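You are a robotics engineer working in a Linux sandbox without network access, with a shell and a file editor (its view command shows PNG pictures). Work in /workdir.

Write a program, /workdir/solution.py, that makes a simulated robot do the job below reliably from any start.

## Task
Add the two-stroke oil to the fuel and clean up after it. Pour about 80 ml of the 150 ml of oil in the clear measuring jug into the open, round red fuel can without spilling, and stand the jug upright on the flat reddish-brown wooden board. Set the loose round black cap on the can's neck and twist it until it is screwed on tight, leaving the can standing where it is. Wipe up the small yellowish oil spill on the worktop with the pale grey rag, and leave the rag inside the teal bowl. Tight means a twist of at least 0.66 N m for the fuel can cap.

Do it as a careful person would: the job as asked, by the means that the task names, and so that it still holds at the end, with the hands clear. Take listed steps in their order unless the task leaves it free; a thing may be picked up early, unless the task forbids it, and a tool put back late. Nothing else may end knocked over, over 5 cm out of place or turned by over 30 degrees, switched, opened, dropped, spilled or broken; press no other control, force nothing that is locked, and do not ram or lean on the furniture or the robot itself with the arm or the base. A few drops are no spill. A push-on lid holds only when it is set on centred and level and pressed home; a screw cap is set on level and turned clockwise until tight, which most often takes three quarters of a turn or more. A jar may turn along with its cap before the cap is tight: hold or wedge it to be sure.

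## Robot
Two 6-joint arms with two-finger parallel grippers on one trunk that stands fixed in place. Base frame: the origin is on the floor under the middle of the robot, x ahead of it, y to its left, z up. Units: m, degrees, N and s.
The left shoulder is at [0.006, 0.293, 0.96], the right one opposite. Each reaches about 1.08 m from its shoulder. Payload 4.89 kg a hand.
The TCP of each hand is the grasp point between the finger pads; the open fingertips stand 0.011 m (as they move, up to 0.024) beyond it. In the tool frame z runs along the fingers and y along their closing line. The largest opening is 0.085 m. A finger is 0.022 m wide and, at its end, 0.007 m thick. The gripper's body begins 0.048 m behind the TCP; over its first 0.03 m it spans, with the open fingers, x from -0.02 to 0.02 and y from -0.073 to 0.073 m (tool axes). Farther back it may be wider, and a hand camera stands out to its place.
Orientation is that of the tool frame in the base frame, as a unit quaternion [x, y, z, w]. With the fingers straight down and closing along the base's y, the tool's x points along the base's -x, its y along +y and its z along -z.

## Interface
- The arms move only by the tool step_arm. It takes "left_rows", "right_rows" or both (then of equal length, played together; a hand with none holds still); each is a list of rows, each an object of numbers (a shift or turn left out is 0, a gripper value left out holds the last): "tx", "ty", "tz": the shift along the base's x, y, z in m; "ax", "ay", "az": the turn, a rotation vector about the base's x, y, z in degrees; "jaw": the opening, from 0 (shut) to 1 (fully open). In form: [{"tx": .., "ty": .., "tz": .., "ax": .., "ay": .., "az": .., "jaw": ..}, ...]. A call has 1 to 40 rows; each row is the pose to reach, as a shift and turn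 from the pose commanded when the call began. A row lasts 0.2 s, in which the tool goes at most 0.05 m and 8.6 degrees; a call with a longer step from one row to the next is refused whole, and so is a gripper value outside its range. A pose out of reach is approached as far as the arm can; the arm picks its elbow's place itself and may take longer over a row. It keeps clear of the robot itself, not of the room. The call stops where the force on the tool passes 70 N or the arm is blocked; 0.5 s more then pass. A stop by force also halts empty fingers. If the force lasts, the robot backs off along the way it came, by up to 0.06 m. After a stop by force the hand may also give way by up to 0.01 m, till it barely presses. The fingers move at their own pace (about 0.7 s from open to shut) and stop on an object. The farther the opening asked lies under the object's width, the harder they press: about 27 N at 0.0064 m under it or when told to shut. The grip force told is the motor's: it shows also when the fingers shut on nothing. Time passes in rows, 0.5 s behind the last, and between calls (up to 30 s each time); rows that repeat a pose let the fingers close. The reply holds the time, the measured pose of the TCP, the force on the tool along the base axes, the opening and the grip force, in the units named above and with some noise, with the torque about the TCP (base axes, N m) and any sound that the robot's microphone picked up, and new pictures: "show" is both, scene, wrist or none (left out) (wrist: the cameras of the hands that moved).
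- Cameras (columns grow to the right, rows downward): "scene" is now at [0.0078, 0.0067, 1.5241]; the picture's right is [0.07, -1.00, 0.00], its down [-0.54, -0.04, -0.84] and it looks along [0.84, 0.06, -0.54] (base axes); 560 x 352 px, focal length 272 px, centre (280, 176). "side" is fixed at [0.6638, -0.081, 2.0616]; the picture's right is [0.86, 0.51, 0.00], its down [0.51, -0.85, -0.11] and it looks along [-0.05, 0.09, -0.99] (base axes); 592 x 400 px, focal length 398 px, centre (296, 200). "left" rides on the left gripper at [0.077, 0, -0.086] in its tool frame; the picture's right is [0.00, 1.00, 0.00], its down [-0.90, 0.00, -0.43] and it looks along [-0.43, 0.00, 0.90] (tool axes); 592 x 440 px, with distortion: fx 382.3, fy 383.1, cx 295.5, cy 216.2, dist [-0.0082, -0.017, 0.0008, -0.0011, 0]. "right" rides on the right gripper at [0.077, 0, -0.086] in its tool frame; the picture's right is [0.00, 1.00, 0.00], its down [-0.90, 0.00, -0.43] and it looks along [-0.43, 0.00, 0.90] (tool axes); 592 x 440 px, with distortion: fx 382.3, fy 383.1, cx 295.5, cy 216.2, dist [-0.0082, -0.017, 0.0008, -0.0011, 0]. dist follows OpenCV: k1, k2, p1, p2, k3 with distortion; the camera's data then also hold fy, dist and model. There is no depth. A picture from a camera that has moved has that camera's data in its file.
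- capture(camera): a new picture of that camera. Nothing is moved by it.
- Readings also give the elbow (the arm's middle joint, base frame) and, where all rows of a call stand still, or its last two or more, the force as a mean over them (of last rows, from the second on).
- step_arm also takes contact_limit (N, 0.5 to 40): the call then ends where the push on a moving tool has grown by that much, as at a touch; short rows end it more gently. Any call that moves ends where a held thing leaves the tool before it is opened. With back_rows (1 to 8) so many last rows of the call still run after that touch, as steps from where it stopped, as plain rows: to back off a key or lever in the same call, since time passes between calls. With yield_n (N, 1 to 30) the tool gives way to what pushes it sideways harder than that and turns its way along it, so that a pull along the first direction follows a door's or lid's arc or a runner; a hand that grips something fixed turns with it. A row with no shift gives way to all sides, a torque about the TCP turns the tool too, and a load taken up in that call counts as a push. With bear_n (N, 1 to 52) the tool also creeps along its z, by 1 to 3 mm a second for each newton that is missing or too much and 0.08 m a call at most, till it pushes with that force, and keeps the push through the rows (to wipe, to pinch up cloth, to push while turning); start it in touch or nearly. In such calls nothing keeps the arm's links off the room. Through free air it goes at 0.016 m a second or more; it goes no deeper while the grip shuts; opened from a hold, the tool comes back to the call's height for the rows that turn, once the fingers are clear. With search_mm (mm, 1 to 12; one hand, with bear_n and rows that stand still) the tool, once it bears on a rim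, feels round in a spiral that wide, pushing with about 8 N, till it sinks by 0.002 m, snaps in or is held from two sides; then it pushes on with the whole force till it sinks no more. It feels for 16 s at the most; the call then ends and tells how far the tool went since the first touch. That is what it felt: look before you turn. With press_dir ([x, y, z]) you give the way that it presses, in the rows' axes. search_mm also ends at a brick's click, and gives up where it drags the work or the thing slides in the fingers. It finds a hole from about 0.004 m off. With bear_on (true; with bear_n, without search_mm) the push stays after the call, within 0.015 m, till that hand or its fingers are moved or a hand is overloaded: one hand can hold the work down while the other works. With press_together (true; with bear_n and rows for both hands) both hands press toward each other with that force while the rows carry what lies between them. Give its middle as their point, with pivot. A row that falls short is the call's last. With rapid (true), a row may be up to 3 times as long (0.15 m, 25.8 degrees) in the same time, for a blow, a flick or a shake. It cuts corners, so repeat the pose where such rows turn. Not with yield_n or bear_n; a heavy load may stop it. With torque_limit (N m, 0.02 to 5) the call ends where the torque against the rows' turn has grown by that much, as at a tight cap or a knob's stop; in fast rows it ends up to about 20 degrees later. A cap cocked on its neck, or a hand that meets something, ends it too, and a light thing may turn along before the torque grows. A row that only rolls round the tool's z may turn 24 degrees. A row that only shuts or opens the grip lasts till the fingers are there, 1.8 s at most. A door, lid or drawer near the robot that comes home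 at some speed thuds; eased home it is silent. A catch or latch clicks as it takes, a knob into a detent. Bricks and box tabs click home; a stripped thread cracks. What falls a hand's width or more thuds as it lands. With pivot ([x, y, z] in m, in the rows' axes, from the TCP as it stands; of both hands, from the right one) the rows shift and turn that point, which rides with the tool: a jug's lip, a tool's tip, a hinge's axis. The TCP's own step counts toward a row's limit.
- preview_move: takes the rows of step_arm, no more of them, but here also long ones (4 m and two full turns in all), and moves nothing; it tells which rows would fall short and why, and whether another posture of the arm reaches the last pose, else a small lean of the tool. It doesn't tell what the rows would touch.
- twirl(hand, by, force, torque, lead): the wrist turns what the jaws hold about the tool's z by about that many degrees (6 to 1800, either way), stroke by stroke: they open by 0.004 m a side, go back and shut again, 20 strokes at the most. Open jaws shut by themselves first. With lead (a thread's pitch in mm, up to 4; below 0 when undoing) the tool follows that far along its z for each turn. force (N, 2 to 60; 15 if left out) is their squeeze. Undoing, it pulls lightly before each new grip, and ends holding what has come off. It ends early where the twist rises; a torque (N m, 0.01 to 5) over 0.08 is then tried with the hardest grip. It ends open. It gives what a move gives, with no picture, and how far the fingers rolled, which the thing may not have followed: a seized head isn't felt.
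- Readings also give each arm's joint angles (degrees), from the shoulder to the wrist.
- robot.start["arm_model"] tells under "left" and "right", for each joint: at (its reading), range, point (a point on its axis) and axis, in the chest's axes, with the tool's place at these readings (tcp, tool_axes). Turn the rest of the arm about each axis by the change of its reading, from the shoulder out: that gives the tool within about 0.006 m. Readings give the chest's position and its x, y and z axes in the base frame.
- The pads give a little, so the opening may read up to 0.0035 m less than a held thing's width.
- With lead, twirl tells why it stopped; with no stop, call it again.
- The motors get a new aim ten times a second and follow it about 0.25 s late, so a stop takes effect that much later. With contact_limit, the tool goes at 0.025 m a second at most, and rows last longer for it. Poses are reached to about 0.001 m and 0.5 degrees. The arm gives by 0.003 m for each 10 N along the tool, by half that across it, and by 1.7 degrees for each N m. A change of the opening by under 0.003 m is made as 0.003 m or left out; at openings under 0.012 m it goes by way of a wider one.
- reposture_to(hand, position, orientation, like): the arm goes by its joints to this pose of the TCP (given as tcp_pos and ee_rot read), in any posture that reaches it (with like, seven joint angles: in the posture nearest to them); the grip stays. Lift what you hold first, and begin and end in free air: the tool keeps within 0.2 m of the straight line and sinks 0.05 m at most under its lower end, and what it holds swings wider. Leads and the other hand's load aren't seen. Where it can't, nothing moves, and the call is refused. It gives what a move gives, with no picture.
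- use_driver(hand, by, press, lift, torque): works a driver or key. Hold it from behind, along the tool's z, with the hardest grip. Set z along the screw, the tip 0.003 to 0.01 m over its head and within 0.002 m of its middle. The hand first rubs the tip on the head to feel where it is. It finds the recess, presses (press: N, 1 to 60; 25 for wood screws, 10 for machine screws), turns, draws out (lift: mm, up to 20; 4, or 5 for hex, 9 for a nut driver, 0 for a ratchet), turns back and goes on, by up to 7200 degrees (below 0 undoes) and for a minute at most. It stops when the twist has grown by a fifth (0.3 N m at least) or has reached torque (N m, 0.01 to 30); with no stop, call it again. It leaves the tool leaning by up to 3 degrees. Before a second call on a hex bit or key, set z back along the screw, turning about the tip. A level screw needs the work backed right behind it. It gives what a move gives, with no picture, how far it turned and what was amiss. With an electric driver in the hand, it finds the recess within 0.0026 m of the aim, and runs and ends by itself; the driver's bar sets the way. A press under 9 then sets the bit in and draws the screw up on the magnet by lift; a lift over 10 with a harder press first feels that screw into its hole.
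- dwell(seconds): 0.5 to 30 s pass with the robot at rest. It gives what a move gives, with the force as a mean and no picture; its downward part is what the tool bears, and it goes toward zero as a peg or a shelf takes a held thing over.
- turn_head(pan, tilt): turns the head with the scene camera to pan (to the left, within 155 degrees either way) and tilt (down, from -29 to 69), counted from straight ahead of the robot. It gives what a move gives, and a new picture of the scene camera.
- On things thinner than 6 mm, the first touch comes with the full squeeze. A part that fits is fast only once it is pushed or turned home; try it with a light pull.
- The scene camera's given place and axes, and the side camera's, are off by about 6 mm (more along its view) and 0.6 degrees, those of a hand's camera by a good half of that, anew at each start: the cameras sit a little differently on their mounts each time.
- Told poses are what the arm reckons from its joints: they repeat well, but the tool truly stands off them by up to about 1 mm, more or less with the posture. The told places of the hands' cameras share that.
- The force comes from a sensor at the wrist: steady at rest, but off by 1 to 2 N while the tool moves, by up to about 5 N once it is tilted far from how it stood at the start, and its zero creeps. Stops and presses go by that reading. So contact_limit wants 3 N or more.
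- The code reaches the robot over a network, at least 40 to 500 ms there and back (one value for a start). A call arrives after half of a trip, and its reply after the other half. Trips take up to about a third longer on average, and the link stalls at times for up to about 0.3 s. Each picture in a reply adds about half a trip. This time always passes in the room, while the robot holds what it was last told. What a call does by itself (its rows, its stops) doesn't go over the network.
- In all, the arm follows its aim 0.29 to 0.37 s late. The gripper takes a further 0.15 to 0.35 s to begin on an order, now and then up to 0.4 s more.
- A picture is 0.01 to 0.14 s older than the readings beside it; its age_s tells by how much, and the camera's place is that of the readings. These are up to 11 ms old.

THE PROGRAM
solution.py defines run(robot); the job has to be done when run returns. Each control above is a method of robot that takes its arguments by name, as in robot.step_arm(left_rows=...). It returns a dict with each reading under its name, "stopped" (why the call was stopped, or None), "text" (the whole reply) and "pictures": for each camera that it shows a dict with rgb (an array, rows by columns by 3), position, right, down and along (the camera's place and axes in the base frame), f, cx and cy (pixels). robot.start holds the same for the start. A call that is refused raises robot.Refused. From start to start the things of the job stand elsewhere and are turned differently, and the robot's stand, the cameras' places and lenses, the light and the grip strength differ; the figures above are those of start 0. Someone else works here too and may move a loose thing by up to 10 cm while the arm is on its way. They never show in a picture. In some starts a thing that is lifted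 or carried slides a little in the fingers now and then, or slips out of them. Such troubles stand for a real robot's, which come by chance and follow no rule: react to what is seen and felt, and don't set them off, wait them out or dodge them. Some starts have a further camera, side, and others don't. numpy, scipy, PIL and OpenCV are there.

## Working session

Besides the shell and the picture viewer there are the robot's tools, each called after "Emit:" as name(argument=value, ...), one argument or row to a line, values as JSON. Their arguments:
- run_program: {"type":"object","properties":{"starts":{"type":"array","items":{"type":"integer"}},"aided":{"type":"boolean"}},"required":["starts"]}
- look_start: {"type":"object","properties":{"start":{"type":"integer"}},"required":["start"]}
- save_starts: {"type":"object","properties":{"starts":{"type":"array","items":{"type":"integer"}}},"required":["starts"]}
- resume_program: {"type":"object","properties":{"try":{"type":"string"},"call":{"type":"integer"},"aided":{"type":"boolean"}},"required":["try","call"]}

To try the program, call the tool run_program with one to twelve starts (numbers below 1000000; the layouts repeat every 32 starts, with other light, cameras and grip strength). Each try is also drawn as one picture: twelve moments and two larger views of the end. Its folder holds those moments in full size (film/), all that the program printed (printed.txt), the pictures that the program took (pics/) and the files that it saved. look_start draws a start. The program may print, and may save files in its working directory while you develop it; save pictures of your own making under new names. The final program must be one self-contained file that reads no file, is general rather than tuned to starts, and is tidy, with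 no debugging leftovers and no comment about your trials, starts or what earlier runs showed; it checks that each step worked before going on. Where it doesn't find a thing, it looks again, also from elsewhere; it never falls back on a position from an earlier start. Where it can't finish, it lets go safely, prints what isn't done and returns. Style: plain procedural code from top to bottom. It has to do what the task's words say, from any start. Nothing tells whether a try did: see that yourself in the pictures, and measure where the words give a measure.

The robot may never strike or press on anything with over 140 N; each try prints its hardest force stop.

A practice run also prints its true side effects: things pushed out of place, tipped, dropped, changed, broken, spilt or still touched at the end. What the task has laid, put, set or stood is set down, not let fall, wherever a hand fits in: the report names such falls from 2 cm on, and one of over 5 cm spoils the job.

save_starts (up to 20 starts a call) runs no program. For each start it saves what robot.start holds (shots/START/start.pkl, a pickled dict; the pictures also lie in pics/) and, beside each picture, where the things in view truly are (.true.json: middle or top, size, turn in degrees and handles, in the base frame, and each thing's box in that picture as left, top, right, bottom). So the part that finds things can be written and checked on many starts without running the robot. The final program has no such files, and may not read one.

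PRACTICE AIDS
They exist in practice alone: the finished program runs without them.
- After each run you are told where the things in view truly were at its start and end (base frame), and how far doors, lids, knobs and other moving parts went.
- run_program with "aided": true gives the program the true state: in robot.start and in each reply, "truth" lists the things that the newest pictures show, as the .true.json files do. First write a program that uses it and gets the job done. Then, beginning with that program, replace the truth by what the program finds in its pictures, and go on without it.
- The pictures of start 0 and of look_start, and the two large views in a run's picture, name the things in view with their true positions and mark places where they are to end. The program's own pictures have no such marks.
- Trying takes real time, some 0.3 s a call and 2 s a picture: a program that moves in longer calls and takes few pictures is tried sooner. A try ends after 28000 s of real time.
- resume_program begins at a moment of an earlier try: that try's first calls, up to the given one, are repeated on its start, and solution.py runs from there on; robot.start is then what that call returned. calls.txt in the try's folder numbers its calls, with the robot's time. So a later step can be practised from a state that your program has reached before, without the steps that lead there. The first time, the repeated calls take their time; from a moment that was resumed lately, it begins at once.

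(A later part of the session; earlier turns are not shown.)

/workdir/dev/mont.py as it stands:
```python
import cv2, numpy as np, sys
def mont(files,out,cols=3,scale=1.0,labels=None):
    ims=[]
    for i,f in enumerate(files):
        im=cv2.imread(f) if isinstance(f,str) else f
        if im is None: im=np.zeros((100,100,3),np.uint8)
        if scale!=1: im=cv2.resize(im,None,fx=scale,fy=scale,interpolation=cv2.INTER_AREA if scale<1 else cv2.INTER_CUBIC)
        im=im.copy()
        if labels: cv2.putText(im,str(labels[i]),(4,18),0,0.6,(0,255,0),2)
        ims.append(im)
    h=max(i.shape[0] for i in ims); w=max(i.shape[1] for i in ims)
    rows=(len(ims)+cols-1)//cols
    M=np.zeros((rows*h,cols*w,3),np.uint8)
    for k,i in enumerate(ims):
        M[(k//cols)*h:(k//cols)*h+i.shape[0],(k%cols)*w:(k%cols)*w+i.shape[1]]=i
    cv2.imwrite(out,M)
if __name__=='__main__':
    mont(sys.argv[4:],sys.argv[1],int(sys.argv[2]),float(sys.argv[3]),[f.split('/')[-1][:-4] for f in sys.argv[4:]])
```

View /workdir/dev/m1.png

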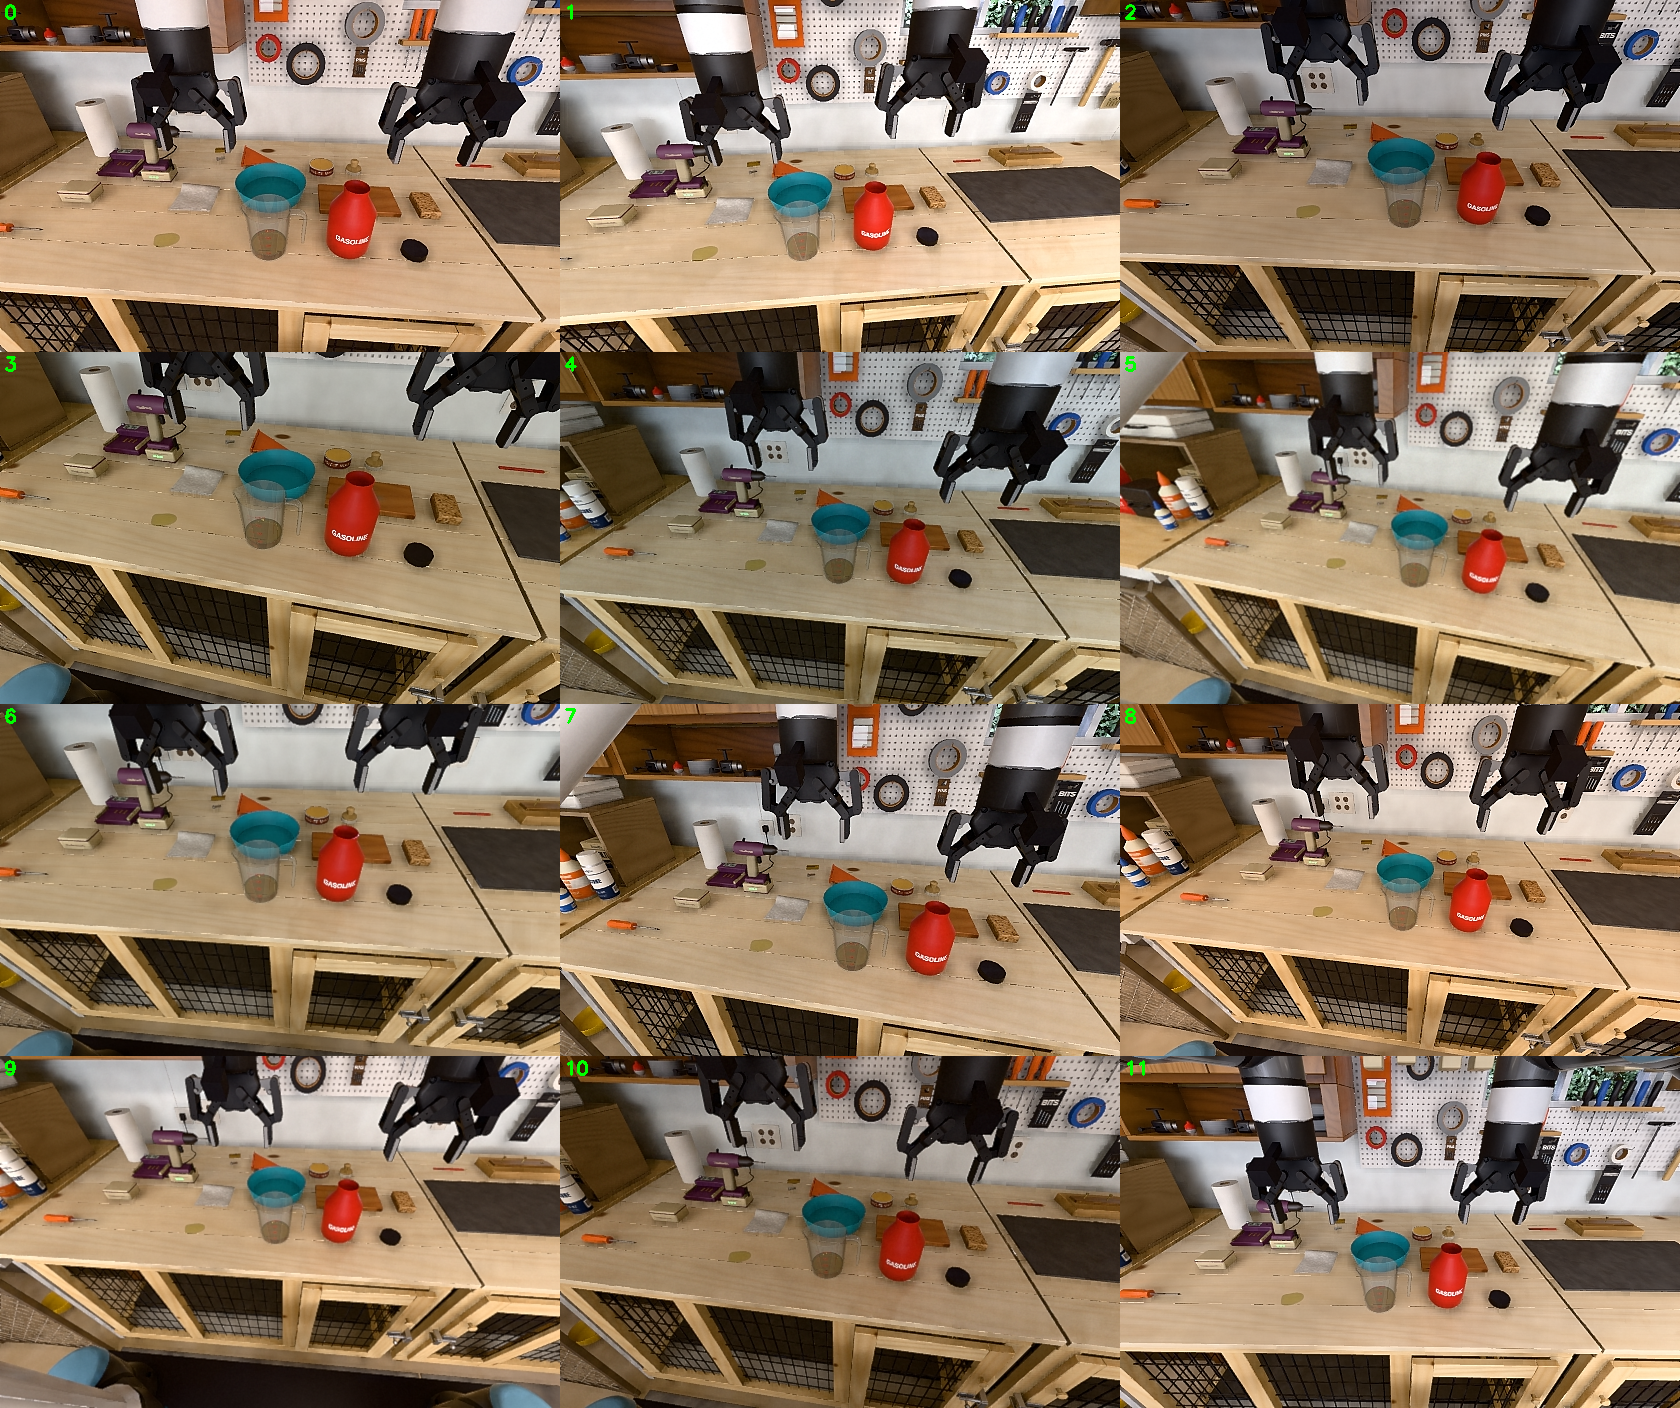

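View /workdir/dev/m2.png

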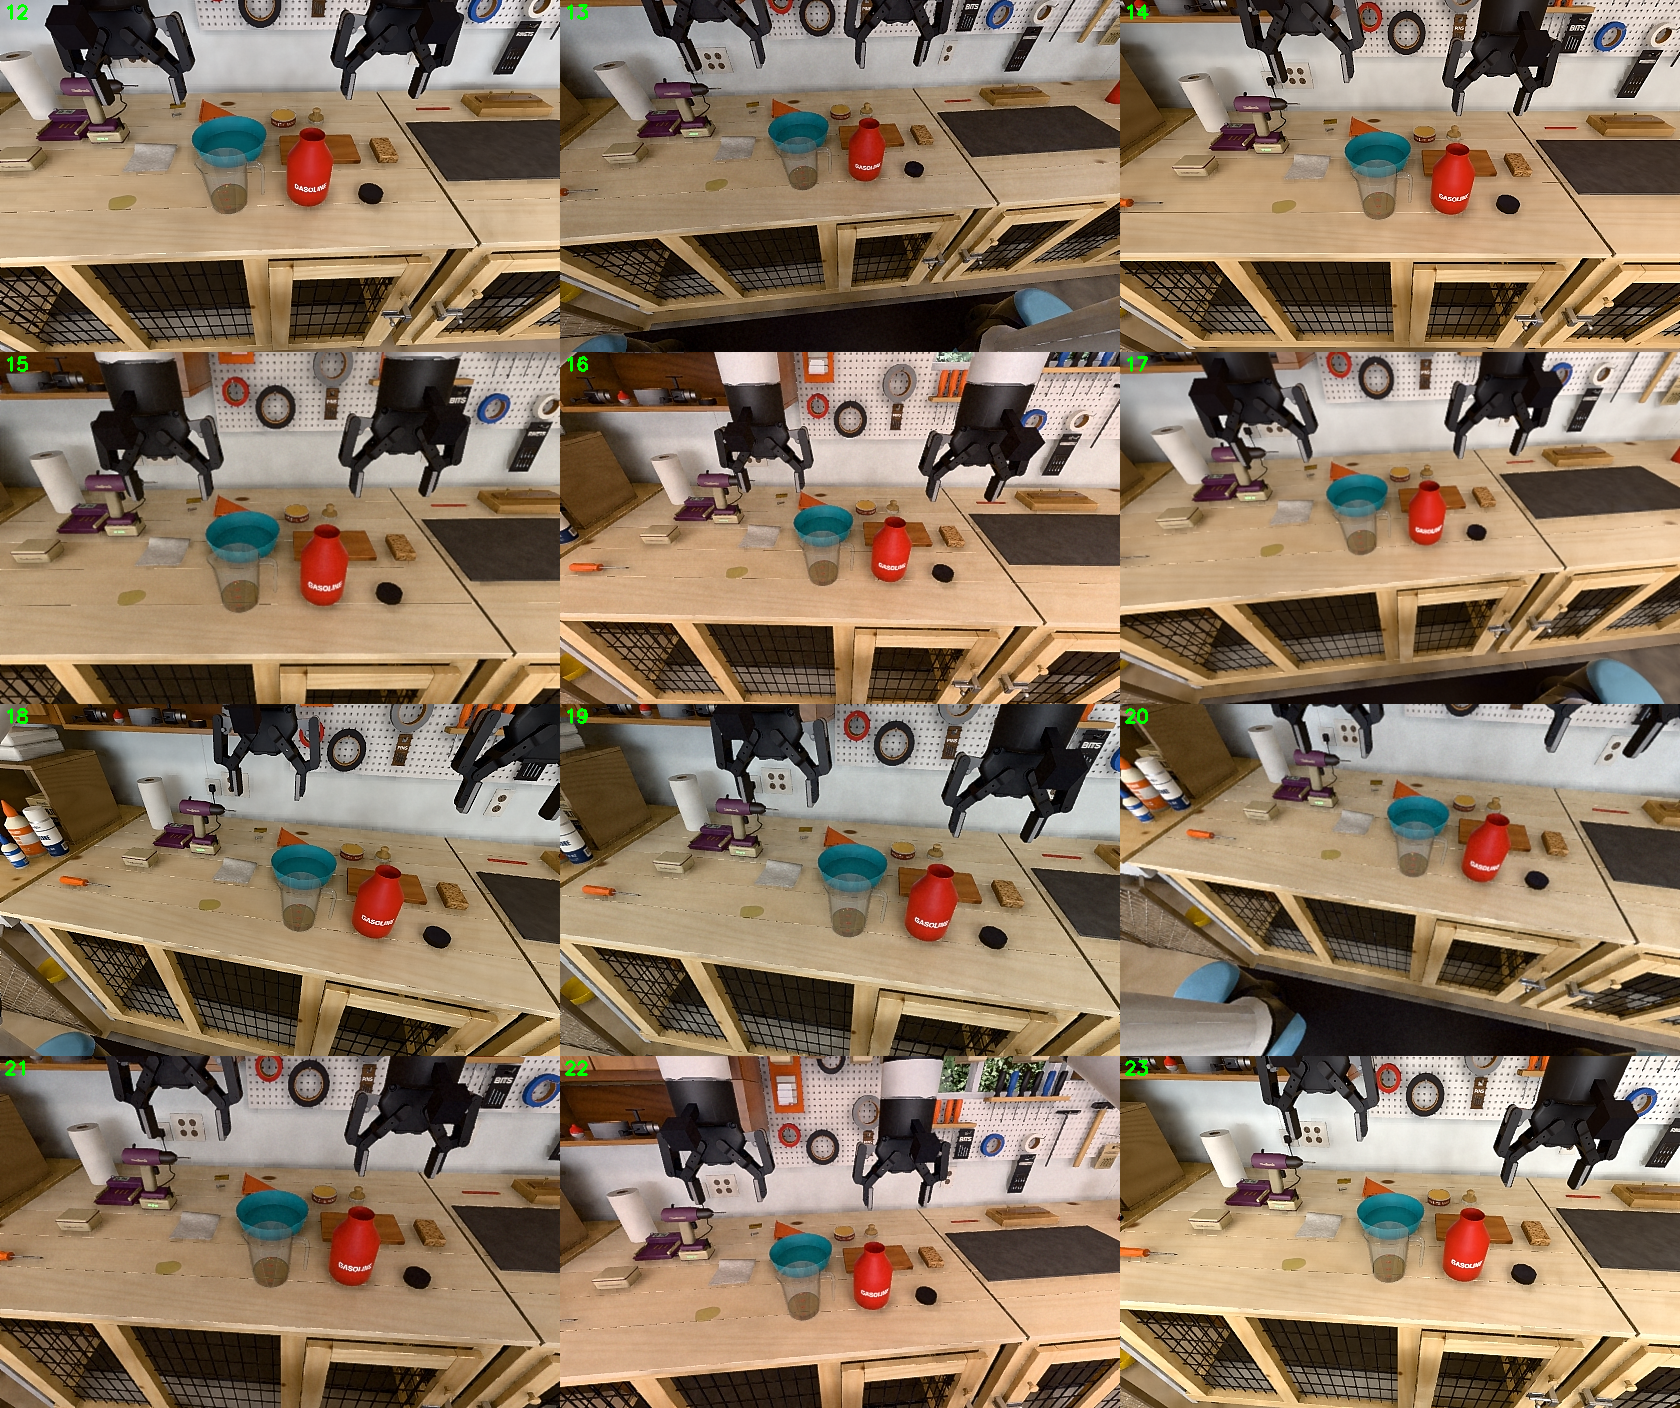

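```bash
cd /workdir; cat > dev/base.py <<'E'
import numpy as np, cv2, json, pickle
from scipy.spatial.transform import Rotation as Rot
np.set_printoptions(precision=4, suppress=True, linewidth=160)
S = {}
def unit(v):
    v=np.asarray(v,float); return v/np.linalg.norm(v)
def frame(z, y):
    z=unit(z); y=np.asarray(y,float); y=unit(y-z*(y@z)); return np.column_stack([np.cross(y,z),y,z])
def rot(axis,deg): return Rot.from_rotvec(unit(axis)*np.radians(deg)).as_matrix()
DOWN=frame([0,0,-1],[0,1,0])
def init(robot):
    S['robot']=robot; S['r']=robot.start; S['n']=0
def call(name,**k):
    r=getattr(S['robot'],name)(**k)
    if 'left_tcp_pos' in r: S['r']=r
    if r.get('stopped'): print('  STOP',name,r['stopped'])
    return r
def pose(h):
    r=S['r']; return np.array(r[h+'_tcp_pos']), Rot.from_quat(r[h+'_ee_rot']).as_matrix()
def rows_to(h,p,R,step=0.04,turn=7.0,jaw=None,start=None):
    p0,R0=pose(h) if start is None else start
    d=np.asarray(p)-p0; w=Rot.from_matrix(R@R0.T).as_rotvec(degrees=True)
    n=int(max(1,np.ceil(np.linalg.norm(d)/step),np.ceil(np.linalg.norm(w)/turn)))
    rows=[]
    for i in range(1,n+1):
        s=i/n; row=dict(zip(('tx','ty','tz','ax','ay','az'),map(float,np.r_[d*s,w*s])))
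        if jaw is not None: row['jaw']=jaw
        rows.append(row)
    return rows
def move(h,p,R,step=0.04,turn=7.0,jaw=None,**k):
    while True:
        rows=rows_to(h,p,R,step,turn,jaw)
        r=call('step_arm',**{h+'_rows':rows[:40]},**k)
        if len(rows)<=40 or r['stopped']: return r
CAM=np.array([0.077,0,-0.086]); CAMR=frame([-0.431,0,0.902],[-0.902,0,-0.431])
def look_pose(eye,target,up):
    # up: direction in the base that the picture's up points toward
    C=frame(np.asarray(target)-np.asarray(eye),-np.asarray(up,float))
    R=C@CAMR.T
    return np.asarray(eye)-R@CAM,R
def snap(cam,name):
    r=call('capture',camera=cam); p=r['pictures'][cam]
    pickle.dump(dict(pic=p,r={k:v for k,v in S['r'].items() if k!='pictures'}),open(name+'.pkl','wb'))
    cv2.imwrite(name+'.png',p['rgb'][:,:,::-1]); return p
def proj(p,X):
    X=np.atleast_2d(X)-p['position']
    c=np.stack([X@p['right'],X@p['down'],X@p['along']],1)
    K=np.array([[p['f'],0,p['cx']],[0,p.get('fy',p['f']),p['cy']],[0,0,1]])
    return cv2.projectPoints(c,np.zeros(3),np.zeros(3),K,np.array(p.get('dist',np.zeros(5)),float))[0][:,0]
def rays(p,uv):
    K=np.array([[p['f'],0,p['cx']],[0,p.get('fy',p['f']),p['cy']],[0,0,1]])
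    n=cv2.undistortPoints(np.asarray(uv,float).reshape(-1,1,2),K,np.array(p.get('dist',np.zeros(5)),float))[:,0]
    return n[:,:1]*p['right']+n[:,1:]*p['down']+p['along']
def onz(p,uv,z):
    d=rays(p,uv); return p['position']+d*((z-p['position'][2])/d[:,2:])
E
cat > solution.py <<'E'
import sys; sys.path.insert(0,'/workdir/dev')
from base import *
def run(robot):
    init(robot)
    J=np.array([0.54,0.055,1.0])
    # jug from above
    p,R=look_pose([0.54,0.055,1.33],[0.54,0.055,0.94],[-1,0,0]); move('left',p,R); snap('left','jug_top')
    p,R=look_pose([0.34,0.055,1.22],[0.54,0.055,1.02],[-1,0,0]); print(p,R); move('left',p,R); snap('left','jug_obl')
    p,R=look_pose([0.28,0.055,1.10],[0.54,0.055,1.01],[-1,0,-1]); print(p,R); 
    print(call('preview_move',left_rows=rows_to('left',p,R))['text'])
    move('left',[0.35,0.25,1.3],DOWN)
    p,R=look_pose([0.57,-0.15,1.36],[0.57,-0.15,0.94],[-1,0,0]); move('right',p,R); snap('right','can_top')
    p,R=look_pose([0.37,-0.15,1.30],[0.57,-0.15,1.12],[-1,0,0]); move('right',p,R); snap('right','can_obl')
    move('right',[0.4,-0.32,1.3],DOWN)
    move('right',[0.56,-0.32,1.06],DOWN); snap('right','cap_top')
    move('right',[0.4,-0.32,1.3],DOWN)
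    move('left',[0.55,0.35,1.15],DOWN); snap('left','spill')
    move('left',[0.72,0.35,1.15],DOWN); r=snap('left','rag')
    print(S['r']['text'])
    r=call('dwell',seconds=2); print(r['text']); print({k:v for k,v in r.items() if k not in('text',)})
E
```

```text
(no output)
```

Emit:
run_program(
  starts=[0],
  aided=true,
)

```text
start 0: the program ran to its end; ended at 24 s after 19 calls; force stops 0; side effects: none; picture: runs/003_start0/film.png
truly, at the start (base frame, m): measuring jug middle [0.54, 0.055, 1.012], turned -90.0 degrees; fuel can middle [0.57, -0.15, 1.04], turned -90.0 degrees; cedar plaque middle [0.77, -0.21, 0.949], turned -90.0 degrees; shop rag middle [0.747, 0.353, 0.944], its own corners [[0.68, 0.423, 0.941], [0.679, 0.416, 0.942], [0.679, 0.412, 0.944], [0.688, 0.417, 0.946]], 29% lying open; water pan top [0.8, 0.09, 0.944], turned -90.0 degrees
truly, at the end (base frame, m): measuring jug middle [0.54, 0.055, 1.012], turned -90.0 degrees; fuel can middle [0.57, -0.15, 1.04], turned -90.0 degrees; cedar plaque middle [0.77, -0.21, 0.949], turned -90.0 degrees; shop rag middle [0.747, 0.353, 0.944], its own corners [[0.68, 0.423, 0.941], [0.679, 0.416, 0.942], [0.679, 0.412, 0.944], [0.688, 0.417, 0.946]], 29% lying open; water pan top [0.8, 0.09, 0.944], turned -90.0 degrees; drill chuck wheel middle [0.87, 0.446, 1.138], turned to -0.0 degrees (shut 0.0, open 360.0); drill trigger middle [0.87, 0.503, 1.089], slid to -0.0 (shut 0.0, open 0.008); pack release latch middle [0.87, 0.477, 1.004], turned to -0.0 degrees (shut 0.0, open 25.0); drill driver middle [0.87, 0.535, 1.077], turned -90.0 degrees; battery pack middle [0.87, 0.53, 0.964], turned -90.0 degrees; water pan middle [0.8, 0.09, 0.968], turned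 -90.0 degrees; hex bolt middle [1.028, 0.332, 0.949], turned -50.0 degrees; fuel can cap middle [0.55, -0.33, 0.95], turned -90.0 degrees; electrical tape roll middle [0.976, 0.526, 1.412], turned -94.0 degrees; rafter square middle [1.065, 0.151, 0.946], turned -85.0 degrees; battery pack middle [0.73, 0.75, 0.964], turned -90.0 degrees
truly, parts that move: drill chuck wheel turns from 0 (shut) to 360 (open) degrees: -0 at the start, -0 to -0 on the way, -0 at the end; pack release latch turns from 0 (shut) to 25 (open) degrees: -0 at the start, -0 to -0 on the way, -0 at the end; drill trigger slides from 0 (shut) to 8 (open) mm: -0 at the start, -0 to -0 on the way, -0 at the end
'chest axes': [[1.0, 0.0, 0.0], [0.0, 1.0, 0.0], [0.0, 0.0, 1.0]], 'head pan, tilt': [4.1, 32.8], 'truth': [{'name': 'measuring jug', 'centre': [0.54, 0.055, 1.012], 'size': [0.173, 0.12, 0.145], 'yaw': -90.0, 'tilt': 0, 'foot_top_z': [0.94, 1.085], 'handles': [[0.54, -0.025, 1.02]]}, {'name': 'fuel can', 'centre': [0.57, -0.15, 1.04], 'size': [0.12, 0.117, 0.2], 'yaw': -90.0, 'tilt': 0, 'foot_top_z': [0.94, 1.14]}, {'name': 'cedar plaque', 'centre': [0.77, -0.21, 0.949], 'size': [0.26, 0.15, 0.019], 'yaw': -90.0, 'tilt': 0, 'foot_top_z': [0.94, 0.959]}, {'name': 'shop rag', 'centre': [0.747, 0.353, 0.944], 'corners': [[0.82, 0.28, 0.941], [0.818, 0.418, 0.952], [0.68, 0.423, 0.941], [0.684, 0.277, 0.946]], 'top_z': 0.964, 'own_corners': [[0.68, 0.423, 0.941], [0.679, 0.416, 0.942], [0.679, 0.412, 0.944], [0.688, 0.417, 0.946]], 'lies_open': 0.29}, {'name': 'water pan', 'top': [0.8, 0.09, 0.944], 'size': [0.163, 0.163], 'yaw': -90.0}, {'name': 'drill chuck wheel', 'centre': [0.87, 0.446, 1.138], 'moves': 'turns', 'axis': [0.0, -1.0, 0.0], 'pivot': [0.87, 0.43, 1.138], 'now': -0.0, 'shut_open':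 [0.0, 360.0]}, {'name': 'pack release latch', 'centre': [0.87, 0.477, 1.004], 'handles': [[0.87, 0.475, 1.017]], 'moves': 'turns', 'axis': [-1.0, 0.0, 0.0], 'pivot': [0.87, 0.478, 0.997], 'now': -0.0, 'shut_open': [0.0, 25.0]}, {'name': 'drill driver', 'centre': [0.87, 0.535, 1.077], 'size': [0.13, 0.062, 0.178], 'yaw': -90.0, 'tilt': 180, 'foot_top_z': [0.988, 1.167]}, {'name': 'battery pack', 'centre': [0.87, 0.53, 0.964], 'size': [0.11, 0.072, 0.048], 'yaw': -90.0, 'tilt': 180, 'foot_top_z': [0.94, 0.988]}, {'name': 'water pan', 'centre': [0.8, 0.09, 0.968], 'size': [0.25, 0.244, 0.056], 'yaw': -90.0, 'tilt': 0, 'foot_top_z': [0.94, 0.996]}, {'name': 'hex bolt', 'centre': [1.028, 0.332, 0.949], 'size': [0.039, 0.016, 0.019], 'yaw': -50.0, 'tilt': 1, 'foot_top_z': [0.94, 0.959]}, {'name': 'fuel can cap', 'centre': [0.55, -0.33, 0.95], 'size': [0.066, 0.066, 0.02], 'yaw': -90.0, 'tilt': 0, 'foot_top_z': [0.94, 0.96]}, {'name': 'electrical tape roll', 'centre': [0.976, 0.526, 1.412], 'size': [0.059, 0.059, 0.019], 'yaw': -94.0, 'tilt': 0, 'foot_top_z': [1.403, 1.422]}, {'name': 'rafter square', 'centre': [1.065, 0.151, 0.946], 'size': [0.178, 0.17, 0.019], 'yaw': -85.0, 'tilt': 2, 'foot_top_z': [0.933, 0.959]}, {'name': 'battery pack', 'centre': [0.73, 0.75, 0.964], 'size': [0.11, 0.072, 0.048], 'yaw': -90.0, 'tilt': 0, 'foot_top_z': [0.94, 0.988]}], 'pictures': {}}
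```

```bash
cd /workdir; ls runs/003_start0 runs/003_start0/*/; head -c 2200 runs/003_start0/printed.txt; cat runs/003_start0/calls.txt | head -8; cd runs/003_start0; python3 ../../dev/mont.py /workdir/dev/m.png 3 1 jug_top.png jug_obl.png can_top.png can_obl.png cap_top.png spill.png rag.png
```

```text
runs/003_start0:
calls.txt
can_obl.pkl
can_obl.png
can_top.pkl
can_top.png
cap_top.pkl
cap_top.png
film
film.png
jug_obl.pkl
jug_obl.png
jug_top.pkl
jug_top.png
pics
printed.txt
rag.pkl
rag.png
solution.py
spill.pkl
spill.png

runs/003_start0/film/:
00_0s.png
01_0s.png
02_7s.png
03_7s.png
04_13s.png
05_13s.png
06_18s.png
07_18s.png
08_24s.png
09_24s.png
10_24s.png
11_24s.png

runs/003_start0/pics/:
000_left.json
000_left.png
000_right.json
000_right.png
000_scene.json
000_scene.png
000_side.json
000_side.png
002_left.json
002_left.png
004_left.json
004_left.png
009_right.json
009_right.png
011_right.json
011_right.png
015_right.json
015_right.png
019_left.json
019_left.png
021_left.json
021_left.png
[0.4413 0.055  1.1646] [[-0.9429  0.      0.3332]
 [ 0.      1.      0.    ]
 [-0.3332  0.     -0.9429]]
[0.3953 0.055  1.0944] [[-0.7026  0.      0.7116]
 [ 0.      1.      0.    ]
 [-0.7116  0.     -0.7026]]
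every row is in reach
t: 21.8
left_tcp_pos: [0.719, 0.3497, 1.1504]
left_ee_rot: [-0.003, 1.0, -0.001, 0.001]
left_force: [0.3, 0.3, 0.3]
left_ft_torque: [-0.06, 0.04, 0.01]
left_grip_width: 0.0853
left_grasp_force: 0.0
left_joint angles: [-5.6, 21.8, 0.0, 62.7, 84.6, 89.9, -5.3]
left_elbow: [0.2179, 0.4291, 1.3551]
right_tcp_pos: [0.4003, -0.3202, 1.3]
right_ee_rot: [-0.003, 1.0, 0.0, 0.0]
right_force: [0.1, -0.7, 0.0]
right_ft_torque: [0.09, -0.01, -0.01]
right_grip_width: 0.0853
right_grasp_force: 0.1
right_joint angles: [-5.8, -16.8, 0.0, 80.3, 63.5, 90.0, -6.2]
right_elbow: [-0.0609, -0.4011, 1.3668]
left joints allow a turn about the tool's z of: [170.0, -180.0]
chest position: [0.0001, 0.0, 0.96]
chest axes: [[1.0, -0.0001, -0.0001], [0.0001, 1.0, 0.0], [0.0001, 0.0, 1.0]]
head pan, tilt: [4.1, 32.8]
t: 24.4
left_tcp_pos: [0.7188, 0.35, 1.1506]
left_ee_rot: [-0.003, 1.0, -0.001, 0.003]
left_force: [0.1, 0.1, -0.1]
left_mean force: [0.01, 0.12, -0.07]
left_ft_torque: [-0.03, 0.0, 0.0]
left_grip_width: 0.0853
left_grasp_force: 0.1
left_joint angles: [-5.7, 21.7, 0.0, 62.9, 84.9, 89.8, -5.3]
left_elbow: [0.217, 0.429, 1.355]
right_tcp_pos: [0.4003, -0.3201, 1.3]
right_ee_rot: [-0.003, 1.0, 0.0, 0.0]
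right_force: [0.1, -0.6, 0.4]
right_mean force: [0.05, -0.59, 0.21]
right_ft_torque: [0.09, -0.01, -0.01]
right_grip_width: 0.0853
right_grasp_force: 0.0
right_joint angles: [-5.8, -16.8, 0.0, 80.2, 63.5, 90.0, -6.2]
right_elbow: [-0.0609, -0.4011, 1.3668]
chest position: [-0.0, 0.0, 0.96]
chest axes: [[1.0, 0.0, 0.0], [0.0, 1.0, 0.0], [0.0, 0.0, 1.0]]
head pan, tilt: [4.1, 32.8]
{'stopped': None, 't': 24.4, 'left_tcp_pos': [0.7188, 0.35, 1.1506], 'left_ee_rot': [-0.003, 1.0, -0.001, 0.003], 'left_force': [0.1, 0.1, -0.1], 'left_mean force': [0.01, 0.12, -0.07], 'left_ft_torque': [-0.03, 0.0, 0.0], 'left_grip_width': 0.0853, 'left_grasp_force': 0.1, 'left_joint angles': [-5.7, 21.7, 0.0, 62.9, 84.9, 89.8, -5.3], 'left_elbow': [0.217, 0.429, 1.355], 'right_t1 2.1 s step_arm
2 2.2 s capture
3 4.3 s step_arm
4 4.4 s capture
5 4.5 s preview_move
6 6.6 s step_arm
7 8.7 s step_arm
8 8.8 s capture
```

View /workdir/dev/m.png

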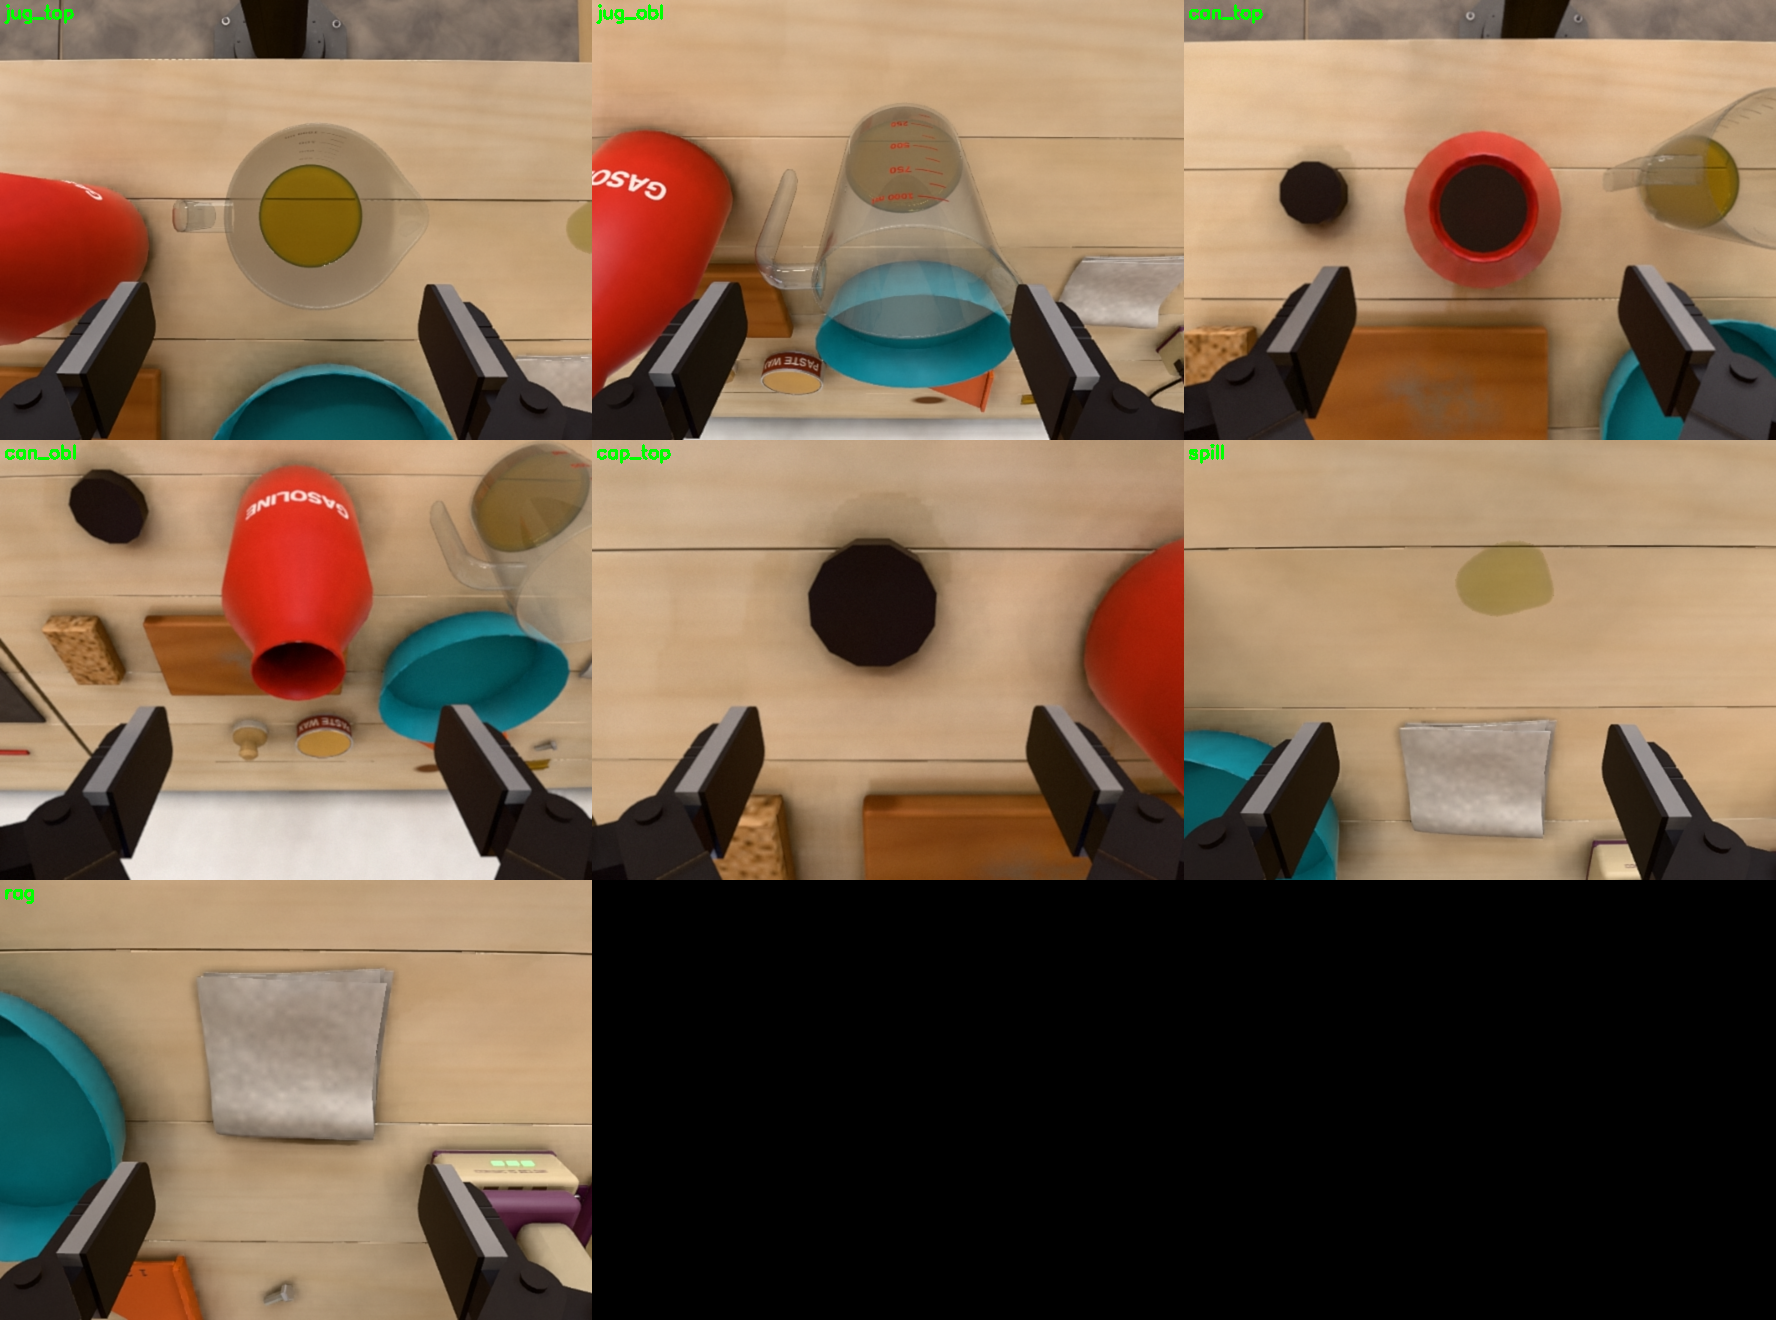

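```bash
cd /workdir/dev; cat > z.py <<'E'
import sys,cv2,numpy as np
def zoom(f,x0,y0,x1,y1,s,grid=20,gain=1.0):
    im=cv2.imread(f) if isinstance(f,str) else f
    c=im[y0:y1,x0:x1].astype(float)
    c=np.clip((c-c.mean())*gain+c.mean(),0,255).astype(np.uint8)
    c=cv2.resize(c,None,fx=s,fy=s,interpolation=cv2.INTER_CUBIC)
    if grid:
        for x in range((x0//grid+1)*grid,x1,grid):
            X=int((x-x0+.5)*s); cv2.line(c,(X,0),(X,8),(255,0,0),1); cv2.putText(c,str(x),(X-12,20),0,0.35,(255,0,0),1)
        for y in range((y0//grid+1)*grid,y1,grid):
            Y=int((y-y0+.5)*s); cv2.line(c,(0,Y),(8,Y),(255,0,0),1); cv2.putText(c,str(y),(10,Y+4),0,0.35,(255,0,0),1)
    return c
E
python3 -c "
from z import *; from mont import mont
mont([zoom('../runs/003_start0/jug_top.png',150,100,450,330,3,gain=1.6),zoom('../runs/003_start0/jug_obl.png',150,90,450,360,3,gain=1.6)],'m.png',2)"
```

```text
(no output)
```

View /workdir/dev/m.png

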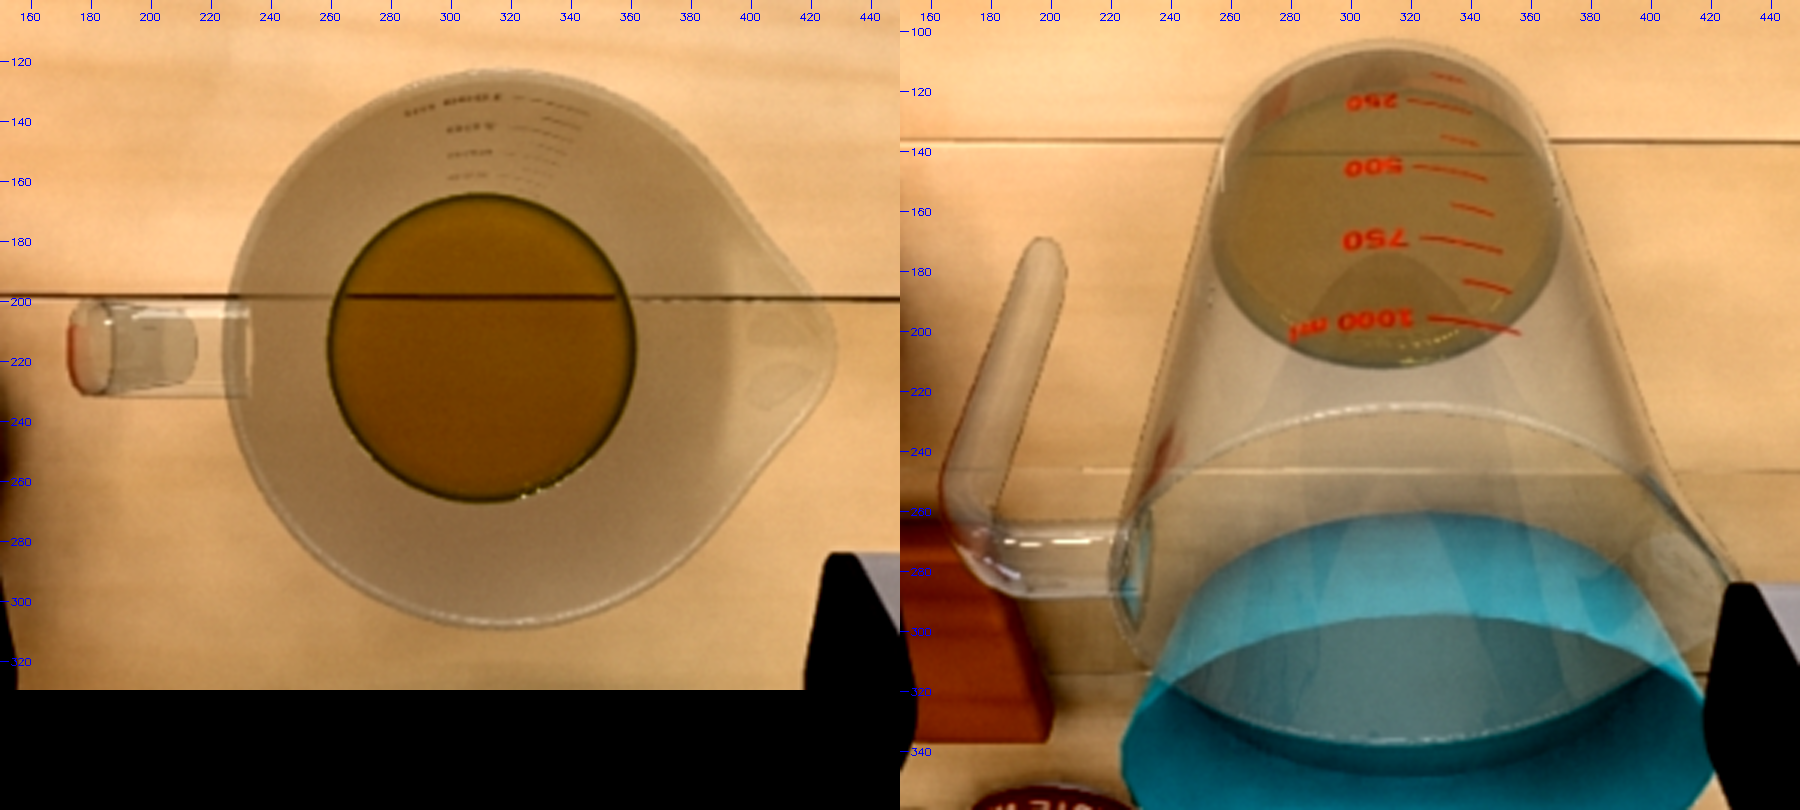

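```bash
cd /workdir/dev; cat > kin.py <<'E'
from base import *
import pickle
def model(start): return start['arm_model']
M=pickle.load(open('/workdir/shots/0/start.pkl','rb'))['arm_model']
IDX=[0,1,3,4,5,6]
def fk(h,q,pts=False):
    m=M[h]; R=np.eye(3); t=np.zeros(3); P=[]
    for i in IDX:
        p=np.array(m['point'][i]); a=np.array(m['axis'][i]); P.append(R@p+t+[0,0,.96])
        Ri=rot(a,q[i]-m['at'][i]); t=t+R@(p-Ri@p); R=R@Ri
    p=R@np.array(m['tcp'])+t+[0,0,.96]; RR=R@np.array(m['tool_axes']).T
    return (p,RR,np.array(P)) if pts else (p,RR)
def ik(h,p,R,q):
    q=np.array(q,float)
    for it in range(60):
        p0,R0=fk(h,q); e=np.r_[p-p0,0.3*Rot.from_matrix(R@R0.T).as_rotvec()]
        if np.linalg.norm(e)<1e-4: return q,True
        J=[]
        for i in IDX:
            d=q.copy(); d[i]+=0.01; p1,R1=fk(h,d); J.append(np.r_[p1-p0,0.3*Rot.from_matrix(R1@R0.T).as_rotvec()]/0.01)
        J=np.array(J).T; dq=np.linalg.solve(J.T@J+1e-8*np.eye(6),J.T@e); q[IDX]+=dq*min(1,10/np.abs(dq).max())
    return q,False
def path(h,poses,q=None,n=15,show=True):
    q=np.array(M[h]['at']) if q is None else q
    for name,p,R in poses:
        p0,R0=fk(h,q); w=Rot.from_matrix(R@R0.T).as_rotvec(); okk=True; mx=0
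        for s in np.linspace(0,1,n+1)[1:]:
            q1,ok=ik(h,p0+(np.array(p)-p0)*s,Rot.from_rotvec(w*s).as_matrix()@R0,q); okk&=ok; mx=max(mx,np.abs(q1-q).max()); q=q1
        rg=np.array(M[h]['range']); lim=((q<rg[:,0]-1e-6)|(q>rg[:,1]+1e-6))
        P=fk(h,q,True)[2]
        if show: print(f'{name:10s}',q[IDX].round(0),'' if okk else 'FAIL','LIM%s'%np.where(lim[IDX])[0] if lim.any() else '','maxstep %.0f'%mx,'w1',P[3].round(2),'w2',P[4].round(2),'w3',P[5].round(2))
    return q
E
python3 -c "
from kin import *
def L(n): return pickle.load(open('../runs/003_start0/'+n+'.pkl','rb'))['pic']
p=L('jug_obl')
def onx(p,uv,x):
    d=rays(p,uv); return p['position']+d*((x-p['position'][0])/d[:,:1])
print(onx(p,[[197,172],[188,180],[205,182],[163,250],[181,255],[172,272],[205,276],[222,277],[428,300]],0.54))
p=L('jug_top'); print(onz(p,[[317,122],[317,309],[224,215],[428,215]],1.085)); print(onz(p,[[172,215],[187,215],[200,200],[200,232]],1.06))
print(onz(p,[[259,215],[362,215],[310,164],[310,267]],0.965))
F=frame([1,0,0],[0,-1,0]); print(F)
print('A')
path('right',[('yaw',[.35,-.15,1.3],rot([0,0,1],90)@DOWN),('pre',[.42,-.025,1.2],frame([1,0,-1],[0,-1,0])),('pre',[.44,-.025,1.02],F),('g',[.53,-.025,1.02],F),('up',[.53,-.025,1.22],F),('side',[.56,-.32,1.2],F),('pour',[.56,-.26,1.31],rot([1,0,0],-78)@F),('side',[.56,-.32,1.2],F),('place',[.8,-.3,1.04],rot([0,0,1],20)@F)])
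path('right',[('yaw',[.35,-.15,1.3],rot([0,0,1],-90)@DOWN),('pre',[.42,-.025,1.2],frame([1,0,-1],[0,-1,0])),('pre',[.44,-.025,1.02],F),('g',[.53,-.025,1.02],F),('up',[.53,-.025,1.22],F),('side',[.56,-.32,1.2],F),('pour',[.56,-.26,1.31],rot([1,0,0],-78)@F),('side',[.56,-.32,1.2],F),('place',[.8,-.3,1.04],rot([0,0,1],20)@F)])
"
python3 -c "
from z import *; from mont import mont
mont([zoom('../runs/003_start0/can_top.png',200,110,400,300,4,gain=1.),zoom('../runs/003_start0/can_obl.png',200,10,400,280,3,gain=1.)],'m.png',2)"
```

```text
[[ 0.54   -0.0257  0.9691]
 [ 0.54   -0.0312  0.9795]
 [ 0.54   -0.0169  0.9821]
 [ 0.54   -0.0333  1.0535]
 [ 0.54   -0.0202  1.0578]
 [ 0.54   -0.023   1.0719]
 [ 0.54   -0.0012  1.075 ]
 [ 0.54    0.0097  1.0758]
 [ 0.54    0.1365  1.0927]]
[[0.4814 0.0691 1.085 ]
 [0.6008 0.0694 1.085 ]
 [0.5409 0.0098 1.085 ]
 [0.5406 0.1405 1.085 ]]
[[ 0.541  -0.0313  1.06  ]
 [ 0.541  -0.0208  1.06  ]
 [ 0.5304 -0.0117  1.06  ]
 [ 0.5529 -0.0116  1.06  ]]
[[0.5408 0.0212 0.965 ]
 [0.5405 0.1194 0.965 ]
 [0.4921 0.0697 0.965 ]
 [0.5901 0.0699 0.965 ]]
[[-0.  0.  1.]
 [ 0. -1.  0.]
 [ 1.  0.  0.]]
A
yaw        [ 23. -11.  76.  65.  90. -67.]   maxstep 6 w1 [ 0.31 -0.31  1.54] w2 [ 0.26 -0.19  1.54] w3 [ 0.35 -0.15  1.44]
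pre        [  47.   -7.  107.  134.  121. -143.]   maxstep 7 w1 [ 0.28 -0.17  1.31] w2 [ 0.19 -0.08  1.31] w3 [ 0.32 -0.02  1.3 ]
pre        [  52.   39.  122.  251.  142. -180.]  LIM[5] maxstep 9 w1 [ 0.3  -0.1   0.92] w2 [ 0.2  -0.02  0.92] w3 [ 0.3  -0.02  1.02]
g          [  43.   41.  115.  247.  133. -180.]  LIM[5] maxstep 1 w1 [ 0.37 -0.12  0.92] w2 [ 0.29 -0.02  0.92] w3 [ 0.39 -0.03  1.02]
up         [  43.   18.  111.  219.  133. -180.]  LIM[5] maxstep 2 w1 [ 0.37 -0.12  1.12] w2 [ 0.29 -0.02  1.12] w3 [ 0.39 -0.02  1.22]
side       [  -8.   -4.  140.  226.   82. -180.]  LIM[5] maxstep 5 w1 [ 0.3  -0.45  1.1 ] w2 [ 0.32 -0.32  1.1 ] w3 [ 0.42 -0.32  1.2 ]
pour       [   6.  -11.  126.  205.   96. -258.]  LIM[5] maxstep 5 w1 [ 0.33 -0.39  1.21] w2 [ 0.32 -0.26  1.21] w3 [ 0.42 -0.26  1.31]
side       [  -8.   -4.  140.  226.   82. -180.]  LIM[5] maxstep 5 w1 [ 0.3  -0.45  1.1 ] w2 [ 0.32 -0.32  1.1 ] w3 [ 0.42 -0.32  1.2 ]
place      [ -11.   43.  105.  238.   59. -180.]  LIM[5] maxstep 4 w1 [ 0.55 -0.51  0.94] w2 [ 0.57 -0.38  0.94] w3 [ 0.67 -0.35  1.04]
yaw        [ 23. -11.  76.  65.  90. 113.]   maxstep 6 w1 [ 0.31 -0.31  1.54] w2 [ 0.26 -0.19  1.54] w3 [ 0.35 -0.15  1.44]
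pre        [ 47.  -7. 107. 134. 121. 217.]  LIM[5] maxstep 7 w1 [ 0.28 -0.17  1.31] w2 [ 0.19 -0.08  1.31] w3 [ 0.32 -0.02  1.3 ]
pre        [ 52.  39. 122. 251. 142. 180.]  LIM[5] maxstep 9 w1 [ 0.3  -0.1   0.92] w2 [ 0.2  -0.02  0.92] w3 [ 0.3  -0.02  1.02]
g          [ 43.  41. 115. 247. 133. 180.]  LIM[5] maxstep 1 w1 [ 0.37 -0.12  0.92] w2 [ 0.29 -0.02  0.92] w3 [ 0.39 -0.03  1.02]
up         [ 43.  18. 111. 219. 133. 180.]  LIM[5] maxstep 2 w1 [ 0.37 -0.12  1.12] w2 [ 0.29 -0.02  1.12] w3 [ 0.39 -0.02  1.22]
side       [ -8.  -4. 140. 226.  82. 180.]  LIM[5] maxstep 5 w1 [ 0.3  -0.45  1.1 ] w2 [ 0.32 -0.32  1.1 ] w3 [ 0.42 -0.32  1.2 ]
pour       [  6. -11. 126. 205.  96. 102.]   maxstep 5 w1 [ 0.33 -0.39  1.21] w2 [ 0.32 -0.26  1.21] w3 [ 0.42 -0.26  1.31]
side       [ -8.  -4. 140. 226.  82. 180.]  LIM[5] maxstep 5 w1 [ 0.3  -0.45  1.1 ] w2 [ 0.32 -0.32  1.1 ] w3 [ 0.42 -0.32  1.2 ]
place      [-11.  43. 105. 238.  59. 180.]  LIM[5] maxstep 4 w1 [ 0.55 -0.51  0.94] w2 [ 0.57 -0.38  0.94] w3 [ 0.67 -0.35  1.04]
```

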